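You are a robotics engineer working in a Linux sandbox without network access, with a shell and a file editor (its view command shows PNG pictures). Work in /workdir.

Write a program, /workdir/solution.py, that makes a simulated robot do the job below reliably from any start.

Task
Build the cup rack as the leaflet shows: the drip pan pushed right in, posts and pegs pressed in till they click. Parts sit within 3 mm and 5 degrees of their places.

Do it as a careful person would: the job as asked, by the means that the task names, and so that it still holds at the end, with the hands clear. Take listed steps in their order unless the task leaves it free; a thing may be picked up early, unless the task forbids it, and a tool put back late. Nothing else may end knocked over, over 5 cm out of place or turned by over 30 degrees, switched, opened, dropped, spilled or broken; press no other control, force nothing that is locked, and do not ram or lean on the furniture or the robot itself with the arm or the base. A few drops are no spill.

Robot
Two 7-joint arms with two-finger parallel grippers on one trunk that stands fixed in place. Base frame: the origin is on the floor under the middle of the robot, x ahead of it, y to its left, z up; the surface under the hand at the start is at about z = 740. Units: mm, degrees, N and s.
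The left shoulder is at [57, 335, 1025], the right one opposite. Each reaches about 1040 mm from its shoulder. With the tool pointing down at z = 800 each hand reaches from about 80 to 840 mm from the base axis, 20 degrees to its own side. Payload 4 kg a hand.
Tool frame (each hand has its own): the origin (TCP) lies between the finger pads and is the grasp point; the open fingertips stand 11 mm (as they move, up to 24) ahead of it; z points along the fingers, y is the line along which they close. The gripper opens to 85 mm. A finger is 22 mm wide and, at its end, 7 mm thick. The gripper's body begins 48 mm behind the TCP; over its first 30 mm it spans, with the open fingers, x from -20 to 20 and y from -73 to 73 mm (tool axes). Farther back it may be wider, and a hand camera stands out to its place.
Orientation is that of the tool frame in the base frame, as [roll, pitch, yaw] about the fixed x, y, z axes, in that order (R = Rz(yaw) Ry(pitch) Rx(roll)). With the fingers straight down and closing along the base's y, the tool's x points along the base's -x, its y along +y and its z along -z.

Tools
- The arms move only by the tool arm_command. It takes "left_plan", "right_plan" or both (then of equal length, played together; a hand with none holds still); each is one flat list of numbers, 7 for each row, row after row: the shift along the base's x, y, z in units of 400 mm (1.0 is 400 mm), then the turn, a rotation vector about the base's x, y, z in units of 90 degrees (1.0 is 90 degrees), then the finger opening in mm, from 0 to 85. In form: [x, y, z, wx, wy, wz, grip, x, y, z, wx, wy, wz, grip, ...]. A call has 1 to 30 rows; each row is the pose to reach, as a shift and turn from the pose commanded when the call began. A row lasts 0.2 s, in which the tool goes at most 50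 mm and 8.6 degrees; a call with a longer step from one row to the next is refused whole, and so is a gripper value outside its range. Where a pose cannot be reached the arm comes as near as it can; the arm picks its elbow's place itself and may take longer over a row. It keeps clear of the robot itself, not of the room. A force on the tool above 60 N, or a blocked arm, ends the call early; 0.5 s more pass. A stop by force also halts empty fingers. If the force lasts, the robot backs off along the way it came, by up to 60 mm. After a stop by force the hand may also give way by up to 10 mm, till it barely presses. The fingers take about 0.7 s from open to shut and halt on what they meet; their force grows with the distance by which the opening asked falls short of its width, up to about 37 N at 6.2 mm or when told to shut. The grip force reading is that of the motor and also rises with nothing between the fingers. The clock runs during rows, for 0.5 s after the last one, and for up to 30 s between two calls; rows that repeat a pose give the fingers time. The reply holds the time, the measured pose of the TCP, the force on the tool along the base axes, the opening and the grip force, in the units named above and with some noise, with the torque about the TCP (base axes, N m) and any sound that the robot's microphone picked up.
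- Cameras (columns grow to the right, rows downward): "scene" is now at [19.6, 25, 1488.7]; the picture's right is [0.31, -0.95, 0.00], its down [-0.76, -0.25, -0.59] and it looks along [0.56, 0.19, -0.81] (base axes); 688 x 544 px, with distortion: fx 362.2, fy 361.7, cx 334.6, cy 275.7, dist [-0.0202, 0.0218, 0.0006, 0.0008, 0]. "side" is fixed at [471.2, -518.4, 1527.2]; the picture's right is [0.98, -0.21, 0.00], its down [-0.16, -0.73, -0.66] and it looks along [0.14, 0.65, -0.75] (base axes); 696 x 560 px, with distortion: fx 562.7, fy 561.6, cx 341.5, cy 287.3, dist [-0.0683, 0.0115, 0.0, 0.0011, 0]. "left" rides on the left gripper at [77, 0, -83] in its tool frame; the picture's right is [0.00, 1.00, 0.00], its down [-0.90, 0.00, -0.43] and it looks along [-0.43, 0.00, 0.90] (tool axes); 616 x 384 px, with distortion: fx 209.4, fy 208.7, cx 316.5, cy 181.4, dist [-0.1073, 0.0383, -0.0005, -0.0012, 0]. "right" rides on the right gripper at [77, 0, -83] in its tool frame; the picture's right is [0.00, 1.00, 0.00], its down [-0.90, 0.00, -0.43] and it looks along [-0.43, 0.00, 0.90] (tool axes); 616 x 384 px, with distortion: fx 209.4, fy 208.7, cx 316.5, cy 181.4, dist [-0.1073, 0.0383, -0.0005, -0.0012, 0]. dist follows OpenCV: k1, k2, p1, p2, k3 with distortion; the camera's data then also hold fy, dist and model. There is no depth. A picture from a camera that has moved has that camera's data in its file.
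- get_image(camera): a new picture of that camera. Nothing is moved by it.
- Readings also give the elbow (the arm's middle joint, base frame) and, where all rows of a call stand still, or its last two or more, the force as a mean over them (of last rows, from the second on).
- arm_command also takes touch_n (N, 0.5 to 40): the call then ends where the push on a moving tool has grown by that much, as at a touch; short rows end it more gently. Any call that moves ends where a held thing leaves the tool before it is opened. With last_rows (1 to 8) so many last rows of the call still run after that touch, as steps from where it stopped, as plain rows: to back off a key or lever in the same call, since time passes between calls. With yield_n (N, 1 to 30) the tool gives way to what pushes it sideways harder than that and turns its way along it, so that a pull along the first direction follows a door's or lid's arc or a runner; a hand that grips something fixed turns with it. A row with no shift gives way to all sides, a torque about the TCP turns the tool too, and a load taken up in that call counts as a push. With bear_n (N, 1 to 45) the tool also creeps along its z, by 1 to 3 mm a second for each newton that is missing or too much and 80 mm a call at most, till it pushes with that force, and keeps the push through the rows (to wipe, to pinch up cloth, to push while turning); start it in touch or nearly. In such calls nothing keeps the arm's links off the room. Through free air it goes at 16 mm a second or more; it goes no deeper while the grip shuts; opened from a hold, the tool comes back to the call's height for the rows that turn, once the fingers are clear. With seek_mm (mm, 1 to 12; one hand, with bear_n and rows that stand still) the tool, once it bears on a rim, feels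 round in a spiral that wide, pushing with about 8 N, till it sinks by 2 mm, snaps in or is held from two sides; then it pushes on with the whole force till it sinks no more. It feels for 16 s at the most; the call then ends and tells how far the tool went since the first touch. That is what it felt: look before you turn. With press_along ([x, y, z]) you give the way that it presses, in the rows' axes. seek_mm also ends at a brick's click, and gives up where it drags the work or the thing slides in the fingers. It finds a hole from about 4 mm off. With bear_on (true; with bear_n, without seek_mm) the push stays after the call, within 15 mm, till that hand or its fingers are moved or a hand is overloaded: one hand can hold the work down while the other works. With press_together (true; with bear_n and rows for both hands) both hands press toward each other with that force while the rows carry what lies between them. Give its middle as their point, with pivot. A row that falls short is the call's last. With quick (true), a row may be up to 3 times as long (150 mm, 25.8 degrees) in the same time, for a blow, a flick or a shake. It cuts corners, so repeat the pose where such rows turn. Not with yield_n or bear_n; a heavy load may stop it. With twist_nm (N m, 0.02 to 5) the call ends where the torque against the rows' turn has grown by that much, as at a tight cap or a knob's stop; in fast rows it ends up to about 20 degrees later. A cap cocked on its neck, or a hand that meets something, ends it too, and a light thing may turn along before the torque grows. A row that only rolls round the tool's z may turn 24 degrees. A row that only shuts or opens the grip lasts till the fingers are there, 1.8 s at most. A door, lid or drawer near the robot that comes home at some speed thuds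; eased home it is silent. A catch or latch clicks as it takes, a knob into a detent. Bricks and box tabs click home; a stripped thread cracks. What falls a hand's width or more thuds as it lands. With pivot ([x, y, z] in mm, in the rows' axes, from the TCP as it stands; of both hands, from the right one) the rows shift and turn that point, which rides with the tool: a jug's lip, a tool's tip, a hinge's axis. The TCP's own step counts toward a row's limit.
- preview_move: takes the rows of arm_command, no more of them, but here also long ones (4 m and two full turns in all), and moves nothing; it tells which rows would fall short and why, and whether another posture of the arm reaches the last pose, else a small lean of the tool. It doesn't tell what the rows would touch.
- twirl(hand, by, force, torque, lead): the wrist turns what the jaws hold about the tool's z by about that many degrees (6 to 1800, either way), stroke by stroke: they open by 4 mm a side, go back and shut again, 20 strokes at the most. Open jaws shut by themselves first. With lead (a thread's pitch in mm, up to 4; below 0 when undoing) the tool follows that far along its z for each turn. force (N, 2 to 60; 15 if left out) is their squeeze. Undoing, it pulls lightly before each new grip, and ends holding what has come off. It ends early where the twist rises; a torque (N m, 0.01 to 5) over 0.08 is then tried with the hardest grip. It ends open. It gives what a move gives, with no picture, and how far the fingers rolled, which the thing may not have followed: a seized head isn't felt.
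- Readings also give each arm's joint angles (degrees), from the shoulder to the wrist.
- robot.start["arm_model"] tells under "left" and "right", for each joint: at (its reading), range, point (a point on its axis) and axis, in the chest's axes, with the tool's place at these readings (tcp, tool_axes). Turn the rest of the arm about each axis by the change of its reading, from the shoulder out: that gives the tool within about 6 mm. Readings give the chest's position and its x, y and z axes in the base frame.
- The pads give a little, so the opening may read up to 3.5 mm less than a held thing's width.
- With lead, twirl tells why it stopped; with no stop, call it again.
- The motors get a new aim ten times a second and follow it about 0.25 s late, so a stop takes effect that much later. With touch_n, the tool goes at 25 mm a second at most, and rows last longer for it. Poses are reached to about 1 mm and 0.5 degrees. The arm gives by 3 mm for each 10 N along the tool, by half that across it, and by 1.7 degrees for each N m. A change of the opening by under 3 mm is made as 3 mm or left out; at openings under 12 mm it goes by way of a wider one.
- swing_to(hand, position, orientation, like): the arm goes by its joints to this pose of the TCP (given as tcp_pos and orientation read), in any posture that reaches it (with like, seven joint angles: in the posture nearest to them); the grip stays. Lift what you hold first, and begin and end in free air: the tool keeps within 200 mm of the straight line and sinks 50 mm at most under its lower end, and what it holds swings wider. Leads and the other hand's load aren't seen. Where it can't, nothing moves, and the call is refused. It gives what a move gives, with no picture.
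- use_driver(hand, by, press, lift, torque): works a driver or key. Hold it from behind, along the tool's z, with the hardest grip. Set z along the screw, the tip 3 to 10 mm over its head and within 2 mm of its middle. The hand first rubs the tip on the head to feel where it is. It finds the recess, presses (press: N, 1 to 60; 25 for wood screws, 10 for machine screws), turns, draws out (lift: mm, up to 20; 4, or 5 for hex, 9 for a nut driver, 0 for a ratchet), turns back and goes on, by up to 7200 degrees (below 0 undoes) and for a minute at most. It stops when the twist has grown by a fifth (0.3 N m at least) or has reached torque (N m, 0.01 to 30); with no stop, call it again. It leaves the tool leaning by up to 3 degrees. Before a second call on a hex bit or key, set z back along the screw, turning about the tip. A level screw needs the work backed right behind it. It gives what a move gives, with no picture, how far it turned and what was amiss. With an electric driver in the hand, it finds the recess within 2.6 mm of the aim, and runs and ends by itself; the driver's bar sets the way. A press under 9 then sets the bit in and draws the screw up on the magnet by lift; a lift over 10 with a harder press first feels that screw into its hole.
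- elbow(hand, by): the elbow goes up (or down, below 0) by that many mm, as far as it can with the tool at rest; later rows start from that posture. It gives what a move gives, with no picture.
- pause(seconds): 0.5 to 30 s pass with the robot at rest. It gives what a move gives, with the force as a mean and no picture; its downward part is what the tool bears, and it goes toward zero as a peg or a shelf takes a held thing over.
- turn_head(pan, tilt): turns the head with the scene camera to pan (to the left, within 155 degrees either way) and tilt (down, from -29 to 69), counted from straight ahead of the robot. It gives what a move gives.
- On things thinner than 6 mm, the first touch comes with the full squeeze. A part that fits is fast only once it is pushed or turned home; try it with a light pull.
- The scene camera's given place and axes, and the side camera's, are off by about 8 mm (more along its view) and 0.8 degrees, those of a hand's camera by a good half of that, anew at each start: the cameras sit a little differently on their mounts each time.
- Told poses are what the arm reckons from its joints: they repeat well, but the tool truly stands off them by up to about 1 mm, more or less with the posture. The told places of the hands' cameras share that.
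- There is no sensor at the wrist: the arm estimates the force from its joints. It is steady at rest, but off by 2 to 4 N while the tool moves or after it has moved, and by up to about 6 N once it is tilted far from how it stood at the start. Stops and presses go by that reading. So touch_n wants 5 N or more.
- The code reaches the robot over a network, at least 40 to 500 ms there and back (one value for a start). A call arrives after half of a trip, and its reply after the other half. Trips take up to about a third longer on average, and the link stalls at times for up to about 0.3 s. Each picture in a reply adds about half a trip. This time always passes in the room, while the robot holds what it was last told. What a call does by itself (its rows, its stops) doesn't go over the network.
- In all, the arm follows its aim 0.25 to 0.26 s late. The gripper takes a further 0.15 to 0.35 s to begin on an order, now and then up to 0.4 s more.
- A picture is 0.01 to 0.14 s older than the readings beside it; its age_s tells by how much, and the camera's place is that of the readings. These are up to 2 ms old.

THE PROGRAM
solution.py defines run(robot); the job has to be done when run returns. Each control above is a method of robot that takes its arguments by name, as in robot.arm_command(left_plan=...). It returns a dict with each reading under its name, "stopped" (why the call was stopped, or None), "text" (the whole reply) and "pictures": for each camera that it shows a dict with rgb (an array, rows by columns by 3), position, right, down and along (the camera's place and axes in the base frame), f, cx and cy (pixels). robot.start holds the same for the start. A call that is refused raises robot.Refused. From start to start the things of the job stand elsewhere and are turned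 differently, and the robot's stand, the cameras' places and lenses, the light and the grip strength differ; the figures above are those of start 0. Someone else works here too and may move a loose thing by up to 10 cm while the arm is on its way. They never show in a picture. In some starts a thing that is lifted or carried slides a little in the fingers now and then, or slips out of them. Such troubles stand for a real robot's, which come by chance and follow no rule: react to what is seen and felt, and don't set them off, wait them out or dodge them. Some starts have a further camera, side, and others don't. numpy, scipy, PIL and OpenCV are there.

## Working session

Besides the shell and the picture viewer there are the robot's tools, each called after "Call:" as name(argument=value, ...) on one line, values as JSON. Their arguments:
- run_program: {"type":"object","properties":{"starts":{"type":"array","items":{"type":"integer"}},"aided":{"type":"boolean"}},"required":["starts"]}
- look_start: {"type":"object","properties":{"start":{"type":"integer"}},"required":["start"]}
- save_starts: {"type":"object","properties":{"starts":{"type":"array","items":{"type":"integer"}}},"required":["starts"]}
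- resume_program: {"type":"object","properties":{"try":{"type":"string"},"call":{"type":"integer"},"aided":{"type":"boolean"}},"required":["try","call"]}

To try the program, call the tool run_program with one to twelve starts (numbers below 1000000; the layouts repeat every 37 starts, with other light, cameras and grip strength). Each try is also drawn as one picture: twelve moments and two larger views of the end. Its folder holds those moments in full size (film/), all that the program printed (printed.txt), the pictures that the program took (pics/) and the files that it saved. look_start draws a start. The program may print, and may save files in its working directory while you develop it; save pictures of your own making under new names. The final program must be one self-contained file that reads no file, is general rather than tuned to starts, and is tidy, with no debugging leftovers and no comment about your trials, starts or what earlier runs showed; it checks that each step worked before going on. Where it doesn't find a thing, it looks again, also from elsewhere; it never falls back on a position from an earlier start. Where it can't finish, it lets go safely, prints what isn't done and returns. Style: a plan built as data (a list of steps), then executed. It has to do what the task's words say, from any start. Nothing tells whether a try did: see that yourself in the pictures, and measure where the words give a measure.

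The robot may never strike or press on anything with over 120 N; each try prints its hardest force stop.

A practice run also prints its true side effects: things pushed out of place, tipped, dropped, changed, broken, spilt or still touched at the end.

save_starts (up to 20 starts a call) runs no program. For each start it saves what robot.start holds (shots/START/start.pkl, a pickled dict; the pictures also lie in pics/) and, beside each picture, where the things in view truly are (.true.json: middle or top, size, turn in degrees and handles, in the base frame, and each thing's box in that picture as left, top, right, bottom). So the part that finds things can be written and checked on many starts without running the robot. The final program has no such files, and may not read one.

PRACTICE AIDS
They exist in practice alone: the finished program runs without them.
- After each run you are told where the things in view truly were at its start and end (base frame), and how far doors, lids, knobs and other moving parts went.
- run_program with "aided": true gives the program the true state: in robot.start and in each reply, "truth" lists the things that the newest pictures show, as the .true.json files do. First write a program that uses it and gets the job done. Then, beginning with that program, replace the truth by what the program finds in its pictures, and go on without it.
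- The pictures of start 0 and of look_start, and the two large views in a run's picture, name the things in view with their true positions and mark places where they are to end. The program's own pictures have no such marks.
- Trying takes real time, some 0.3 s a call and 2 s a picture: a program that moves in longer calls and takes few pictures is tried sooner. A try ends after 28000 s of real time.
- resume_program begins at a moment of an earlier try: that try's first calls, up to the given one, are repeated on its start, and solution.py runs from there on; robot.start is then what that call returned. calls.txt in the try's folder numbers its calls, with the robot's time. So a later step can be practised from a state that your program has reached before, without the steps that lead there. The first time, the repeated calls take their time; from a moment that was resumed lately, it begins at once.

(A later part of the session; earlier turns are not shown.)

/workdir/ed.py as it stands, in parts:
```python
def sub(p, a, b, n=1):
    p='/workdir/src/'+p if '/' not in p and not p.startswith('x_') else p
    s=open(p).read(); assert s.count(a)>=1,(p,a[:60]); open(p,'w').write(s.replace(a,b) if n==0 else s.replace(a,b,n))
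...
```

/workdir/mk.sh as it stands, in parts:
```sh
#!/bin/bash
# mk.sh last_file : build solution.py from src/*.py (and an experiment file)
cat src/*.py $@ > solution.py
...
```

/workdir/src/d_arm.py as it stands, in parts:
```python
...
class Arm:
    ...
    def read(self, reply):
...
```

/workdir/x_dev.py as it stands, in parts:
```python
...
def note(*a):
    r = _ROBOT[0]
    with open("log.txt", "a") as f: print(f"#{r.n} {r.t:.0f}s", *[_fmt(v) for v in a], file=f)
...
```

```bash
cd /workdir && head -330 src/i_work.py
```

```text
# ----------------------------------------------------------------------------
# Looking, fetching and fitting
# ----------------------------------------------------------------------------

# Where the left hand looks down from (x, y, yaw); the right one mirrors it.
SURVEY = [(380, 230, 0), (620, 280, 0), (660, 250, 90), (600, 540, 90), (690, 300, 180), (600, 560, 270),
          (580, 220, 270)]
SURVEY_HEIGHT = 1010.0
LEGS = 8                    # the most that one try at a step may take
PARKED = (440, 620, 1040)
# How a part may have moved between the pads: slid sideways and down (mm), and swivelled (degrees).
SLIDES = [(0, down, 0) for down in (0, 3, 7, 12)]
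SLIPS = [*itertools.product((-10, -5, 0, 5, 10), (0, 5, 10, 15), (-6, 0, 6)),
         *itertools.product([0], (0, 6, 12), [*range(-36, -6, 6), *range(12, 37, 6)])]
SHOVES = [at(yaw=a) @ at(6, yaw=-a) for a in range(0, 360, 60)]     # how a thing on the table may have been pushed
# Where round a mouth a part is tried; between the lists the hand looks again.
SPOTS = [[(radius * np.cos(a), radius * np.sin(a), 0) for a in np.linspace(0, 2 * np.pi, count, False)]
         for radius, count in ((0, 1), (0, 1), (1.8, 5), (3.6, 8))]


class Setback(Exception):
    """Something did not go as it should; the step may be tried again."""


class Replan(Exception):
    """Things stand otherwise than the present leg was planned for."""


class Worker:
    def __init__(self, robot):
        self.robot = robot
        self.arms = [Arm(robot, name) for name in ("left", "right")]
        self.bench = Bench()
        self.origin = None          # pose and host of the part in hand, before it was taken
        self.setbacks = 0           # at the present step

    # Looking

    def survey(self):
        """Both hands look the table over, and everything on it is found anew."""
        views = []
        for arm in self.arms:
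            arm.raise_elbow()
            if self.bench.things and arm.tool[2, 3] < SURVEY_HEIGHT - 20:
                x, y, yaw = SURVEY[0]
                self.travel(arm, at(x, arm.side * y, SURVEY_HEIGHT, yaw) @ DOWN)
        for x, y, yaw in SURVEY:
            paths = {}
            for arm in self.arms:
                arm.grip = FULL_OPENING
                paths[arm] = rows_along(arm.sweep(at(x, arm.side * y, SURVEY_HEIGHT, arm.side * yaw) @ DOWN))
            follow(paths)
            views += [arm.look() for arm in self.arms]
        if not self.bench.things:
            self.calibrate(views)
        self.bench.update(views)
        if self.bench.lacking():
            spot = self.likely_spot()
            self.bench.update(views + self.look_round(spot), spot)
        self.bench.searches = self.bench.searches + 1 if self.bench.lacking() else 0

    def likely_spot(self):
        """Where to look for something that is lacking: where such a thing was lost, later farther and farther off."""
        lost, searches = [thing for thing in self.bench.haunts if thing.kind in self.bench.lacking()], self.bench.searches
        if not lost:
            return CHANCE.uniform((400, -300), (850, 550))
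        thing = lost[-1 - searches % len(lost)]
        astray = min(130, 45 * searches // len(lost)) * CHANCE.uniform(-1, 1, 2)
        return np.clip(apply(thing.pose, thing.kind.model.middle)[:2] + astray, (250, -450), (950, 700))

    def look_round(self, spot):
        """Close pictures of a spot from several sides."""
        note("look round", spot, [k.name for k in self.bench.lacking()])
        arm, views = min(self.arms, key=lambda arm: norm(spot - arm.pivots[1, :2])), []
        self.make_way(arm)
        for yaw in CHANCE.uniform(0, 72) + np.arange(0, 360, 72):
            poses = np.array([at(*spot, TABLE + 110, yaw) @ pose((-back, 0, 0), (0, -lean, 0)) @ DOWN
                              for back in (40, 110, 180) for lean in (0, 20)])
            lifts = np.maximum(0, lift_needed(arm, poses, self.bench.heights(), 40))
            poses[:, 2, 3] += lifts
            costs = reach_costs(arm, poses) + lifts / 10 + np.linalg.norm(poses[:, :2, 3] - spot, axis=1) / 30
            if costs.min() < NO_WAY:
                self.travel(arm, poses[costs.argmin()])
                views.append(arm.look())
        return views

    def calibrate(self, views):
        for arm in self.arms:
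            arm.wood = wood_chroma([view for view in views if view.arm is arm])
        rough, space = Bench(), colour_space(views, 12)
        rough.top = table_top(space)
        rough.take_stock(views, space, list(KIT)[:5], rough=True)
        if rough.things:
            calibrate(views, solids(rough.things), (12, 10, 8, 7, 6, 5, 4, 3, 2, 2))
        self.bench.update(views)
        if self.bench.things:
            calibrate(views, solids(self.bench.things), (7, 6, 5, 4, 3, 2, 2))

    def in_sight(self, arm, thing, tool):
        """How much of a thing's edges the hand's camera would see from this pose."""
        view, others = arm.preview(tool), self.bench.near(thing.pose[:3, 3], [thing, arm.load]) + arm.carried(tool)
        points = apply(thing.pose, view.edge_points(thing.kind.model, thing.pose, others)[0])
        return np.minimum(1, 200 / np.linalg.norm(points - view.eye, axis=1)).sum()

    def vantage(self, arm, thing, tool):
        """A free pose near this one from which the hand's camera sees the thing well."""
        poses = np.array([shifted(tool, (r * np.cos(a), r * np.sin(a), 25 + r / 3))
                          for r, ways in ((0, 1), (80, 6), (160, 8)) for a in np.linspace(0, 2 * np.pi, ways, False)])
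        poses[1:, 2, 3] += np.maximum(0, lift_needed(arm, poses[1:], self.bench.heights([arm.load]), 25))
        worth = np.array([self.in_sight(arm, thing, T) for T in poses]) * (reach_costs(arm, poses) < NO_WAY)
        note("vantage", worth[0], worth.max())
        return poses[0] if worth[0] >= min(150, 0.6 * worth.max()) else poses[worth.argmax()]

    def locate(self, thing, view):
        """Corrects the place of a thing's group on the table from a new picture. Tells by how much."""
        group, before = self.bench.group(thing), thing.pose
        members = [thing] + [t for t in group if t is not thing and not t.on_its_way]
        others = self.bench.near(thing.pose[:3, 3], members + [view.arm.load]) + view.arm.carried(view.tool)
        fit = fit_resting(thing.kind, solids(members), [view], others, trust=0.04 if len(group) == 1 and not thing.step else 1)
        for shove in SHOVES if fit.score < 0.72 else ():
            rival = fit_resting(thing.kind, [(model, shove @ T) for model, T in solids(members)], [view], others)
            if rival.score > fit.score + 0.05:
                fit, rival.motion = rival, rival.motion @ shove
                note("shoved", fit.score, (fit.motion @ before - before)[:3, 3])
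        note("locate", thing.kind.name, fit.score, fit.change)
        if fit.score < max(0.3, LIKELY - 0.06 * self.setbacks):
            raise Setback(f"the {thing.kind.name} is not where it was")
        self.bench.shift(thing.root, fit.motion)
        if thing.host:
            fit = self.bench.measure(thing, [view], view.arm.carried(view.tool))
            if fit.score < 0.4:
                raise Setback(f"the {thing.kind.name} is not in the {thing.host.kind.name}")
            self.bench.shift(thing, fit.pose @ inv(thing.pose))
        return max(gap(before, thing.pose))

    def check_load(self, arm, view):
        """Measures how the part sits in the fingers. It is taken to have moved only if that fits clearly better."""
        thing, held = arm.load, view.tool @ arm.hold
        pads = view.tool @ at(z=12) @ pose(turn=(0, np.degrees(np.arctan2(-view.tool[2, 0], -view.tool[2, 2])), 0))
        fits = [Fit([(thing.kind.model, held)], [view], pads, [0.12, 0.12, 0.12, 0.08, 0.08, 0.08])]

        def tried(aside, down, swivel):
            T = pads @ pose((aside, 0, down), (0, swivel, 0)) @ inv(pads) @ held
            return Fit([(thing.kind.model, T)], [view], pads, [0.6, 0.3, 0.8, 0.5, 0.8, 0.3])

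        def merit(fit):
            moved = inv(pads) @ fit.pose @ inv(held) @ pads
            oddness = 0.8 * abs(moved[0, 3]) + max(0.3 * moved[2, 3], -1.5 * moved[2, 3]) + 0.4 * norm(turn_of(moved))
            return fit.score - (fit is not fits[0]) * (0.02 + 0.065 * np.sqrt(oddness)) * (100 / fits[0].edges) ** 0.4

        fits += [tried(*slide) for slide in SLIDES]
        if max(fit.score for fit in fits[:2]) < SURE:
            fits += [tried(*slip) for slip in SLIPS]
        fit = max(fits, key=merit)
        note("hold", thing.kind.name, fits[0].score, fits.index(fit), fit.score, (inv(view.tool) @ fit.pose - arm.hold)[:3, 3], turn_of(inv(view.tool) @ fit.pose @ inv(arm.hold)), arm.opening)
        if fit.score < 0.36:
            raise Setback(f"the {thing.kind.name} is not in the fingers as it should be")
        arm.hold = inv(view.tool) @ fit.pose
        self.bench.shift(thing, fit.pose @ inv(thing.pose))

    # Moving

    def travel(self, arm, goal):
        """Goes to goal round or over everything that stands in between."""
        for attempt in range(3):
            arm.raise_elbow()
            if attempt == 2:
                arm.swing(shifted(arm.tool, (0, 0, 50)))
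            rows = rows_along(plan_path(arm, goal, self.bench)[0], 36 if arm.load else ROW_SHIFT)
            leaning = max(lean_of(arm.tool), lean_of(goal)) > 35      # then the elbow tends to sink on the way
            for stretch in np.array_split(rows, leaning * len(rows) // 9 + 1):
                if not arm.follow(list(stretch)):
                    break
                if leaning:
                    arm.raise_elbow()
            note("travel", arm.name, goal[:3, 3], gap(arm.tool, goal), arm.joints)
            self.expect_load(arm)
            if max(gap(arm.tool, goal)) < 4:
                return
            if arm.reply["stopped"]:
                break
        raise Setback(f"the {arm.name} hand does not get to its place")

    def expect_load(self, arm):
        arm.slipped |= arm.opening < 1
        if arm.load and arm.slipped:
            note("DROP", arm.load.kind.name, (arm.tool @ arm.hold)[:3, 3], self.origin[0][:3, 3])
            raise Setback(f"the {arm.load.kind.name} has slipped out of the fingers")

    def make_way(self, arm=None):
        """Takes the other hand aside."""
        for other in self.arms:
            x, y, z = PARKED
            goal = at(x, other.side * y, z, other.side * 90) @ DOWN
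            if other is not arm and gap(other.tool, goal)[0] > 20:
                self.travel(other, goal)

    def lower(self, arm, goal, touch=8):
        """Goes the last bit gently. Tells how far short of goal it touched.

        The force reading wavers in motion, so a touch counts only where a second go gets no farther.
        """
        way = unit(goal[:3, 3] - arm.tool[:3, 3])
        short = (goal - arm.tool)[:3, 3] @ way
        for go in range(4):
            nearly = shifted(goal, -way * min(6, short / 2))
            arm.follow(between(arm.tool, nearly, 5) + between(nearly, goal, 2), touch_n=touch + 2 * go)
            note("lower", goal[:3, 3] - arm.tool[:3, 3], arm.force)
            self.expect_load(arm)
            before, short = short, (goal - arm.tool)[:3, 3] @ way
            if not arm.reply["stopped"] or short < 3 or go and before - short < 2:
                break
        return short

    # Handling

    def take(self, arm, thing, grip):
        """Closes the fingers on a part."""
        self.make_way(arm)
        arm.grip = grip.opening
        self.travel(arm, thing.pose @ grip.pose @ HOVER)
        if self.locate(thing, arm.look()) > 6:
            raise Replan
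        goal = thing.pose @ grip.pose
        arm.move(goal @ at(z=-35))
        thing.failures[arm, grip] += 10
        if self.lower(arm, shifted(goal, (0, 0, -grip.dig))) < 3 + grip.dig:
            arm.set_grip(0)
            note("grip", arm.opening, arm.force, arm.reply[arm.name + "_finger_force"])
        if not -min(3, grip.width / 2) < arm.opening - grip.width < 3:
            self.withdraw(arm, grip.opening)
            raise Setback(f"the fingers do not get hold of the {thing.kind.name}")
        miss = inv(arm.tool) @ goal
        arm.hold = pose(miss[:3, 3] * [1, 0, 1], turn_of(miss) * [0, 1, 0]) @ grip.hold
        arm.load, arm.slipped, arm.clicked, self.origin = thing, False, False, (thing.pose, thing.host)

    def lift(self, arm):
        thing = arm.load
        aside = np.zeros(3) if thing.host else way_from_under(self.bench, thing)
        shifts = [thing.lift / 2, thing.lift / 2 + aside] * bool(aside.any()) + [thing.lift + aside]
        thing.host = thing.step = None
        arm.move(*(shifted(arm.tool, shift) for shift in shifts), step=12)
        self.expect_load(arm)
        self.check_load(arm, arm.look())

    def withdraw(self, arm, opening):
        arm.set_grip(opening)
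        arm.move(arm.tool @ HOVER, step=15)

    def let_go(self, arm, opening, place, host=None):
        thing, arm.load = arm.load, None
        self.bench.shift(thing, place @ inv(thing.pose))
        thing.host = host
        self.withdraw(arm, opening)

    def bring(self, leg, place):
        """Sets a part down at another place on the table."""
        arm, thing = leg.arm, leg.thing
        self.take(arm, thing, leg.grip)
        self.lift(arm)
        self.travel(arm, shifted(place @ inv(arm.hold), (0, 0, 16)))
        self.check_load(arm, arm.look())
        self.lower(arm, shifted(place @ inv(arm.hold), (0, 0, -1)), 5)
        self.let_go(arm, leg.grip.opening, settled(thing, place))
        thing.failures.clear()
        self.locate(thing, arm.look())

    def nudge(self, thing):
        """Shoves a hemmed-in part clear, if that promises to help."""
        stroke = not thing.host and plan_nudge(self.bench, self.arms, thing)
        if stroke:
            arm, start, end = stroke
            note("nudge", start[:3, 3], end[:3, 3])
            self.make_way(arm)
            arm.grip = 0
            self.travel(arm, start @ HOVER)
            self.locate(thing, arm.look())
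            dig = (0, 0, -3 * (start[2, 3] - tip_reach(0) < TABLE + 1))
            if self.lower(arm, shifted(start, dig)) < 3 - dig[2]:
                self.lower(arm, shifted(end, dig), 12)
            arm.move(arm.tool @ HOVER, step=15)
            raise Setback(f"the {thing.kind.name} was hemmed in")

    def feel_in(self, arm, tool_at, depth, spots):
        """Tries the part in hand at spots round a mouth, and tells whether it went in.

        tool_at(out, aside) is the tool's pose with the part that far out, and that far off its line.
        """
        out = depth
        for aside in spots:
            arm.move(tool_at(out, aside), step=10)
            short = self.lower(arm, tool_at(0, aside))
            note("enter", short, np.array(aside), arm.force, arm.clicked)
            if arm.clicked or short < min(12, depth / 2.3):
                return True
            out = max(depth, short + 4)
            arm.move(tool_at(out, aside), step=10)
        return False

    def enter(self, arm, grip, step, host, seat):
        """Brings the part in hand to the mouth of its seat, and lets it in as far as it goes lightly."""
        stop = -step.beyond if grip.firm else step.loose
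        depth = norm(step.way) - stop

        def tool_at(out, aside):
            return host.pose @ pose((stop + out) * unit(step.way) + step.bias + aside) @ seat @ inv(arm.hold)

        self.travel(arm, self.vantage(arm, host, tool_at(depth, step.via)))
        view = arm.look()
        self.check_load(arm, view)
        self.locate(host, view)
        if gap(arm.tool, tool_at(depth, step.via))[0] > 40:
            self.travel(arm, shifted(tool_at(depth, step.via), (0, 0, 25)))
        for spots in SPOTS:
            if self.lower(arm, tool_at(depth, step.via)) > 4:
                raise Setback(f"something is in the way of the {step.kind.name}")
            view = arm.look()
            self.check_load(arm, view)
            if self.in_sight(arm, host, view.tool) > 100:
                self.locate(host, view)
            if self.feel_in(arm, tool_at, depth, spots):
                return
        raise Setback(f"the {step.kind.name} does not go in")

    def press(self, arm, step, host):
        inward = (-host.pose[:3, :3] @ unit(step.way)).tolist()
        if step.press:
            arm.follow([arm.tool] * 8, bear_n=step.press, press_along=inward)
        if step.clicks and not arm.clicked:
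```

```bash
cd /workdir && tail -n +331 src/i_work.py; cat src/j_plan.py
```

```text
            arm.follow([arm.tool] * 10, bear_n=42, press_along=inward)
        note("press", arm.force, arm.clicked)

    def fit_in(self, leg, step, host, seat):
        """Puts a part into its seat, or pushes on one that is on its way in, and checks where it sits."""
        arm, thing, grip = leg.arm, leg.thing, leg.grip
        self.take(arm, thing, grip)
        if thing.step is step:
            self.lower(arm, host.pose @ pose(np.divide(step.bias, 3) - (step.beyond + 0.5) * unit(step.way)) @ seat @ inv(arm.hold))
        else:
            self.lift(arm)
            self.enter(arm, grip, step, host, seat)
        if grip.firm:
            self.press(arm, step, host)
        thing.step, thing.seat, thing.way_out = step, seat, seat[:3, :3].T @ step.way
        thing.home = step.clicks and arm.clicked
        self.let_go(arm, grip.opening, host.pose @ seat, host)
        view = arm.look()
        if self.in_sight(arm, host, view.tool) > 100:
            self.locate(host, view)
        self.judge(thing, view)

    def judge(self, thing, view):
        """Measures whether a part is home; one that sits askew is no longer taken to be on its way in."""
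        fit, step = self.bench.measure(thing, [view]), thing.step
        if fit.score < 0.4:
            thing.home = False
            raise Setback(f"the {thing.kind.name} is not in its seat")
        self.bench.shift(thing, fit.pose @ inv(thing.pose))
        miss, tilt = thing.misfit(thing.pose)
        note("seated", thing.kind.name, fit.score, miss, tilt)
        out = miss @ unit(step.way)
        if max(-out, norm(np.cross(miss, unit(step.way)))) > SNUG[0] or tilt > SNUG[1]:
            thing.step = step if thing.home else None
        elif out < SNUG[0] and not step.clicks:
            thing.home = True
            self.bench.shift(thing, pose(-out * thing.host.pose[:3, :3] @ unit(step.way)))

    def put_back(self, arm):
        """Lets the part in hand down where it came from, or else at a place that is easier to reach."""
        thing, (origin, host) = arm.load, self.origin
        with contextlib.suppress(Setback):
            self.check_load(arm, arm.look())
        if host:
            way_out = origin[:3, :3] @ thing.way_out

            def tool_at(out, aside):
                return shifted(origin @ inv(arm.hold), out * unit(way_out) + aside)

            self.travel(arm, tool_at(norm(way_out), (0, 0, 0)))
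            self.feel_in(arm, tool_at, norm(way_out), SPOTS[0] + SPOTS[2] + SPOTS[3])
            return host
        tools = np.array([origin] + rest_places(self.bench, thing)) @ inv(arm.hold)
        cloud = self.bench.cloud([thing])
        costs = reach_costs(arm, tools) + [room_cost(T, arm.opening, cloud) + np.dot(gap(arm.tool, T), (0.05, 0.1))
                                           for T in tools]
        self.travel(arm, shifted(tools[costs.argmin()], (0, 0, 16)))
        self.lower(arm, tools[costs.argmin()], 5)

    def recover(self):
        """Empties the hands."""
        for arm in self.arms:
            if arm.load:
                host = arm.load.host
                try:
                    if not arm.slipped and not host:
                        host = self.put_back(arm)
                except (Setback, self.robot.Refused):
                    if not arm.slipped:
                        self.lower(arm, shifted(arm.tool, (0, 0, TABLE + 25 - arm.tool[2, 3])), 5)
                finally:
                    self.let_go(arm, min(FULL_OPENING, arm.opening + 16), arm.tool @ arm.hold, host)

    # Steps

    def is_done(self, step):
        return any(thing.step is step and thing.home for thing in self.bench.things)

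    def in_the_way(self, step, host):
        """The loose things that lie where the part of this step has to pass, and whether there is clutter."""
        poses = [host.pose @ pose(shift) @ step.seat for shift in
                 [*np.linspace((0, 0, 0), step.way, 4), np.add(step.way, step.via), np.add(step.way, (0, 0, 20))]]
        things = [thing for thing in self.bench.things if not thing.host and not thing.step
                  and min(step.kind.model.clearance(apply(inv(T) @ thing.pose, thing.kind.model.skin)) for T in poses) < 3]
        return things, any(self.bench.clutter[footprint(step.kind.model, T)].mean() > 2 for T in poses)

    def clear_away(self, thing, site):
        """Moves a loose part off the rack's site, if it can be gripped."""
        places = rest_places(self.bench, thing, site)
        leg = places and plan_leg(self.bench, self.arms, thing, [[place] for place in places], False)
        note("clear", thing.kind.name, leg and leg.cost)
        if leg and leg.cost > CRAMPED:
            self.nudge(thing)
        if leg and leg.cost < NO_WAY:
            self.bring(leg, places[leg.goal])

    def plan(self, step, host, first):
        """The easiest next leg for a step, with the seats that it may lead to. Parts in `first` go before others."""
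        for thing in self.bench.all(step.kind):
            if thing.step is step:
                leg = plan_leg(self.bench, self.arms, thing, [[host.pose @ thing.seat]], relay=False, firm=True)
                if leg.cost < NO_WAY and thing.pushes < 2:
                    thing.pushes += 1
                    return leg, [thing.seat]
                thing.step, thing.pushes = None, 0
        things = [thing for thing in self.bench.all(step.kind) if not thing.step]
        things = [thing for thing in things if thing.host is host or thing in first] or things
        if not things:
            raise Setback(f"no {step.kind.name} is to be seen")
        seats = [step.seat @ twin for twin in step.kind.twins]
        goals = [[host.pose @ pose(out * unit(step.way)) @ seat for out in (norm(step.way), step.loose, 0)]
                 for seat in seats]
        legs = [plan_leg(self.bench, self.arms, thing, goals, relay=False) for thing in things]
        for spare, limit in ((False, RELAY), (True, CRAMPED)):
            if min(leg.cost for leg in legs) > limit:
                legs = [plan_leg(self.bench, self.arms, thing, goals, spare=spare) for thing in things]
        return min(legs, key=lambda leg: leg.cost), seats

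    def place_base(self, step):
        """Clears a site for the rack and sets the base there."""
        if not self.bench.all(BASE):
            raise Setback("no base is to be seen")
        base, small = self.bench.all(BASE)[0], small_parts(self.bench)
        sites = [(cost + plan_leg(self.bench, self.arms, base, [[site]], False, small).cost, site)
                 for cost, site in rack_sites(self.bench, self.arms)]
        if not sites:
            raise Setback("there is no room for the rack")
        cost, site = min(sites, key=lambda entry: entry[0])
        note("site", cost, site[:2, 3], yaw_of(site))
        for thing in small:
            if crowding(apply(thing.pose, thing.kind.model.corners[::4]), site[None])[0] > CLEARING:
                self.clear_away(thing, site)
        if gap(site, base.pose)[0] > 0.1:
            leg = plan_leg(self.bench, self.arms, base, [[site]], False)
            if leg.cost >= NO_WAY:
                raise Setback("there is no way to bring the base to a free site")
            self.bring(leg, site)
        base.step, base.home = step, True

    def advance(self, step):
        """Carries out the next leg of a step."""
        host = self.bench.all(step.host)[0]
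        blockers, cluttered = self.in_the_way(step, host)
        if step.kind in (PAN, HOLDER) and (cluttered or not all(thing.kind.grips for thing in blockers)):
            host.step = None
            raise Setback(f"the base has to be moved to make room for the {step.kind.name}")
        for thing in blockers:
            if thing.kind.grips and thing.kind is not step.kind:
                self.clear_away(thing, host.root.pose)
        leg, seats = self.plan(step, host, blockers)
        note("leg", step.kind.name, leg.cost, leg.arm.name, leg.grip.pose[:3, 3], lean_of(leg.thing.pose @ leg.grip.pose), leg.goal)
        if leg.cost > CRAMPED:
            self.nudge(leg.thing)
        if leg.cost >= NO_WAY:
            if not leg.thing.host:
                self.bench.forget(leg.thing)
            raise Setback(f"there is no way to bring the {step.kind.name} to its place")
        if leg.place is None:
            self.fit_in(leg, step, host, seats[leg.goal])
        else:
            self.bring(leg, leg.place)

    def do(self, step):
        for _ in range(LEGS):
            with contextlib.suppress(Replan):
                self.advance(step) if step.host else self.place_base(step)
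            if self.is_done(step):
                return
        raise Setback(f"the {step.kind.name} does not get to its place")

# ----------------------------------------------------------------------------
# The plan, in the leaflet's order
# ----------------------------------------------------------------------------

# seat: the part's pose in its host. way: from the seat to where it enters. via: from there to where it is
# let down beside the host. bias: how far off its line it is led. play: how far (mm, degrees) it can sit
# off that line. loose: how far short of the seat it stands by itself. beyond: how far past the seat the
# hand aims. press: with how many newtons it then bears. clicks: a click must be heard.
Step = collections.namedtuple("Step", "kind host seat way via bias play loose beyond press clicks",
                              defaults=(None, None, None, (0, 0, 0), (0, 0, 0), (0.3, 0.3), 0, 0, 0, False))

PLAN = [
    Step(BASE),
    Step(PAN, BASE, PAN_SEAT, PAN_WAY, bias=(0, 0, 3.5), play=(1.5, 0.5), beyond=3),
    Step(COMB, BASE, at(0, 0, 28), (0, 0, 33), play=(1, 0.5), beyond=0.5),
    Step(HOLDER, BASE, HOLDER_SEAT, (0, 0, 27), via=(20, 0, 0), bias=(-1.3, 0, 0), play=(1.2, 1.5), beyond=0.5),
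    Step(DIVIDER, HOLDER, at(3.5, 0, 4), (0, 0, 82), loose=35),
    *[Step(POST, BASE, at(x, y, 36), (0, 0, 26), loose=4, press=30, clicks=True) for x, y in CORNERS],
    Step(TIER, BASE, at(0, 0, 141), (0, 0, 45), press=10),
    *[Step(PEG, TIER, at(x, 0, 6), (0, 0, 20), loose=4, press=25, clicks=True) for x in SOCKETS],
    *[Step(BAR, TIER, at(x, 0, 24), (0, 0, 21), press=20) for x in (108, -108)],
]
TRIES = 12      # for each step


def run(robot):
    """Looks the table over and does the open steps, till a fresh look shows that none is left."""
    worker, setbacks = Worker(robot), collections.Counter()
    while max(setbacks.values(), default=0) < TRIES:
        step = None
        try:
            worker.recover()
            worker.survey()
            if all(map(worker.is_done, PLAN)):
                break
            for step in itertools.filterfalse(worker.is_done, PLAN):
                worker.setbacks = setbacks[id(step)]
                worker.do(step)
            setbacks[None] += 2
        except (Setback, robot.Refused) as setback:
            note("SETBACK", setback)
            setbacks[id(step)] += 1
    try:
        worker.recover()
        worker.make_way()
    except (Setback, robot.Refused) as setback:
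        print(f"While clearing the hands: {setback}")
    for step in itertools.filterfalse(worker.is_done, PLAN):
        print(f"Not done: {step.kind.name}")
```

```bash
cd /workdir && cat ed.py lg.sh sh.sh && awk 'length>120 && !/^ *note\(/ {print FILENAME":"FNR": "length}' src/*.py; python3 -m pyflakes --version; python3 -m pycodestyle --version; python3 --version
cat > fin.py <<'E'
# builds final.py: src without the note() lines; reports long lines and unused names
import glob, re, ast, collections
text = "".join(open(f).read() for f in sorted(glob.glob("src/*.py")))
lines = [l for l in text.split("\n") if not re.match(r"\s*note\(", l)]
text = re.sub(r"\n{4,}", "\n\n\n", "\n".join(lines))
assert "note(" not in text
tree = ast.parse(text)
open("final.py", "w").write(text)
for i, l in enumerate(text.split("\n"), 1):
    if len(l) > 120 or l != l.rstrip(): print("long", i, len(l))
words = collections.Counter(re.findall(r"[A-Za-z_]\w*", text))
defs = set()
for n in ast.walk(tree):
    if isinstance(n, (ast.FunctionDef, ast.ClassDef)): defs.add(n.name)
    if isinstance(n, ast.Name) and isinstance(n.ctx, ast.Store): defs.add(n.id)
    if isinstance(n, ast.Attribute) and isinstance(n.ctx, ast.Store): defs.add(n.attr)
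    if isinstance(n, ast.alias): defs.add(n.asname or n.name)
loads = {n.id for n in ast.walk(tree) if isinstance(n, ast.Name) and isinstance(n.ctx, ast.Load)} | {n.attr for n in ast.walk(tree) if isinstance(n, ast.Attribute) and isinstance(n.ctx, ast.Load)}
print("never read:", sorted(defs - loads - {"_", "__init__", "run"}))
for f in ast.walk(tree):
    if isinstance(f, ast.FunctionDef):
        st = {n.id for n in ast.walk(f) if isinstance(n, ast.Name) and isinstance(n.ctx, ast.Store)} | {a.arg for a in f.args.args}
        ld = {n.id for n in ast.walk(f) if isinstance(n, ast.Name) and isinstance(n.ctx, ast.Load)}
        if st - ld - {"_", "self"}: print("unused in", f.name, st - ld - {"_", "self"})
print(len(text.split("\n")), "lines")
E
python3 fin.py
```

```text
def sub(p, a, b, n=1):
    p='/workdir/src/'+p if '/' not in p and not p.startswith('x_') else p
    s=open(p).read(); assert s.count(a)>=1,(p,a[:60]); open(p,'w').write(s.replace(a,b) if n==0 else s.replace(a,b,n))
def cut(p, a, z, b):
    p='/workdir/src/'+p if '/' not in p and not p.startswith('x_') else p
    s=open(p).read(); i=s.index(a); j=s.index(z,i) if z else len(s); open(p,'w').write(s[:i]+b+s[j:])
#!/bin/bash
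# lg.sh run : short story of a run
for d in runs/$1*; do echo "== $d"; grep -E "SETBACK|DROP|stray|nudge|REFUSED|Error|DONE|site|  ! |leg " $d/log.txt | grep -v -E "'heard': 'snap'}|hand\): touch|slipped out|left the tool|sank and bears|since the first" | sed -E 's/the commanded pose is now the measured one//; s/stopped in row [0-9]+ //; s/ +/ /g; s/ [0-9]+s / /; s/\.[0-9]+//g; s/SETBACK (the )?/X /; s/there is no way to bring the (.*) to its place/no way \1/; s/None \{.(left|right) hand out of reach, approached as far as the arm can.: .row [0-9]+ /reach /' | awk '/DONE/{printf "%s ", substr($3,1,4); next} / leg /{printf "%s", "."; next} {m=$0; sub(/^#[0-9]+ /,"",m); if (m==last) {printf "^"; next}; last=m; printf "\n  %s | ", substr($0,1,'${2:-110}')}'; echo; done
#!/bin/bash
# sh.sh run_folder from to [width] [more filter]
awk -v a=$2 -v b=$3 '{n=substr($1,2)+0} n>=a&&n<=b' runs/$1/log.txt | grep -v -E "path|elbow|out of reach.: .row 1'|${5:-check|found}" | cut -c1-${4:-175}; echo
src/e_parts.py:163: 128
src/e_parts.py:198: 124
src/e_parts.py:203: 133
src/e_parts.py:211: 123
src/e_parts.py:217: 123
src/f_strays.py:31: 136
src/f_strays.py:48: 122
src/f_strays.py:85: 122
src/f_strays.py:137: 123
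src/g_bench.py:146: 124
src/h_routes.py:79: 121
src/h_routes.py:139: 126
src/h_routes.py:143: 128
src/h_routes.py:205: 125
src/i_work.py:65: 122
src/i_work.py:120: 127
src/i_work.py:339: 132
src/i_work.py:414: 123
Python 3.13.15
long 791 128
long 826 124
long 831 133
long 839 123
long 845 123
long 1068 136
long 1085 122
long 1122 122
long 1174 123
long 1341 124
long 1567 121
long 1627 126
long 1631 128
long 1692 125
long 1880 122
long 1933 127
long 2142 132
long 2216 123
never read: ['force', 'yaw_of']
2348 lines
python3.13: No module named pyflakes
python3.13: No module named pycodestyle
```

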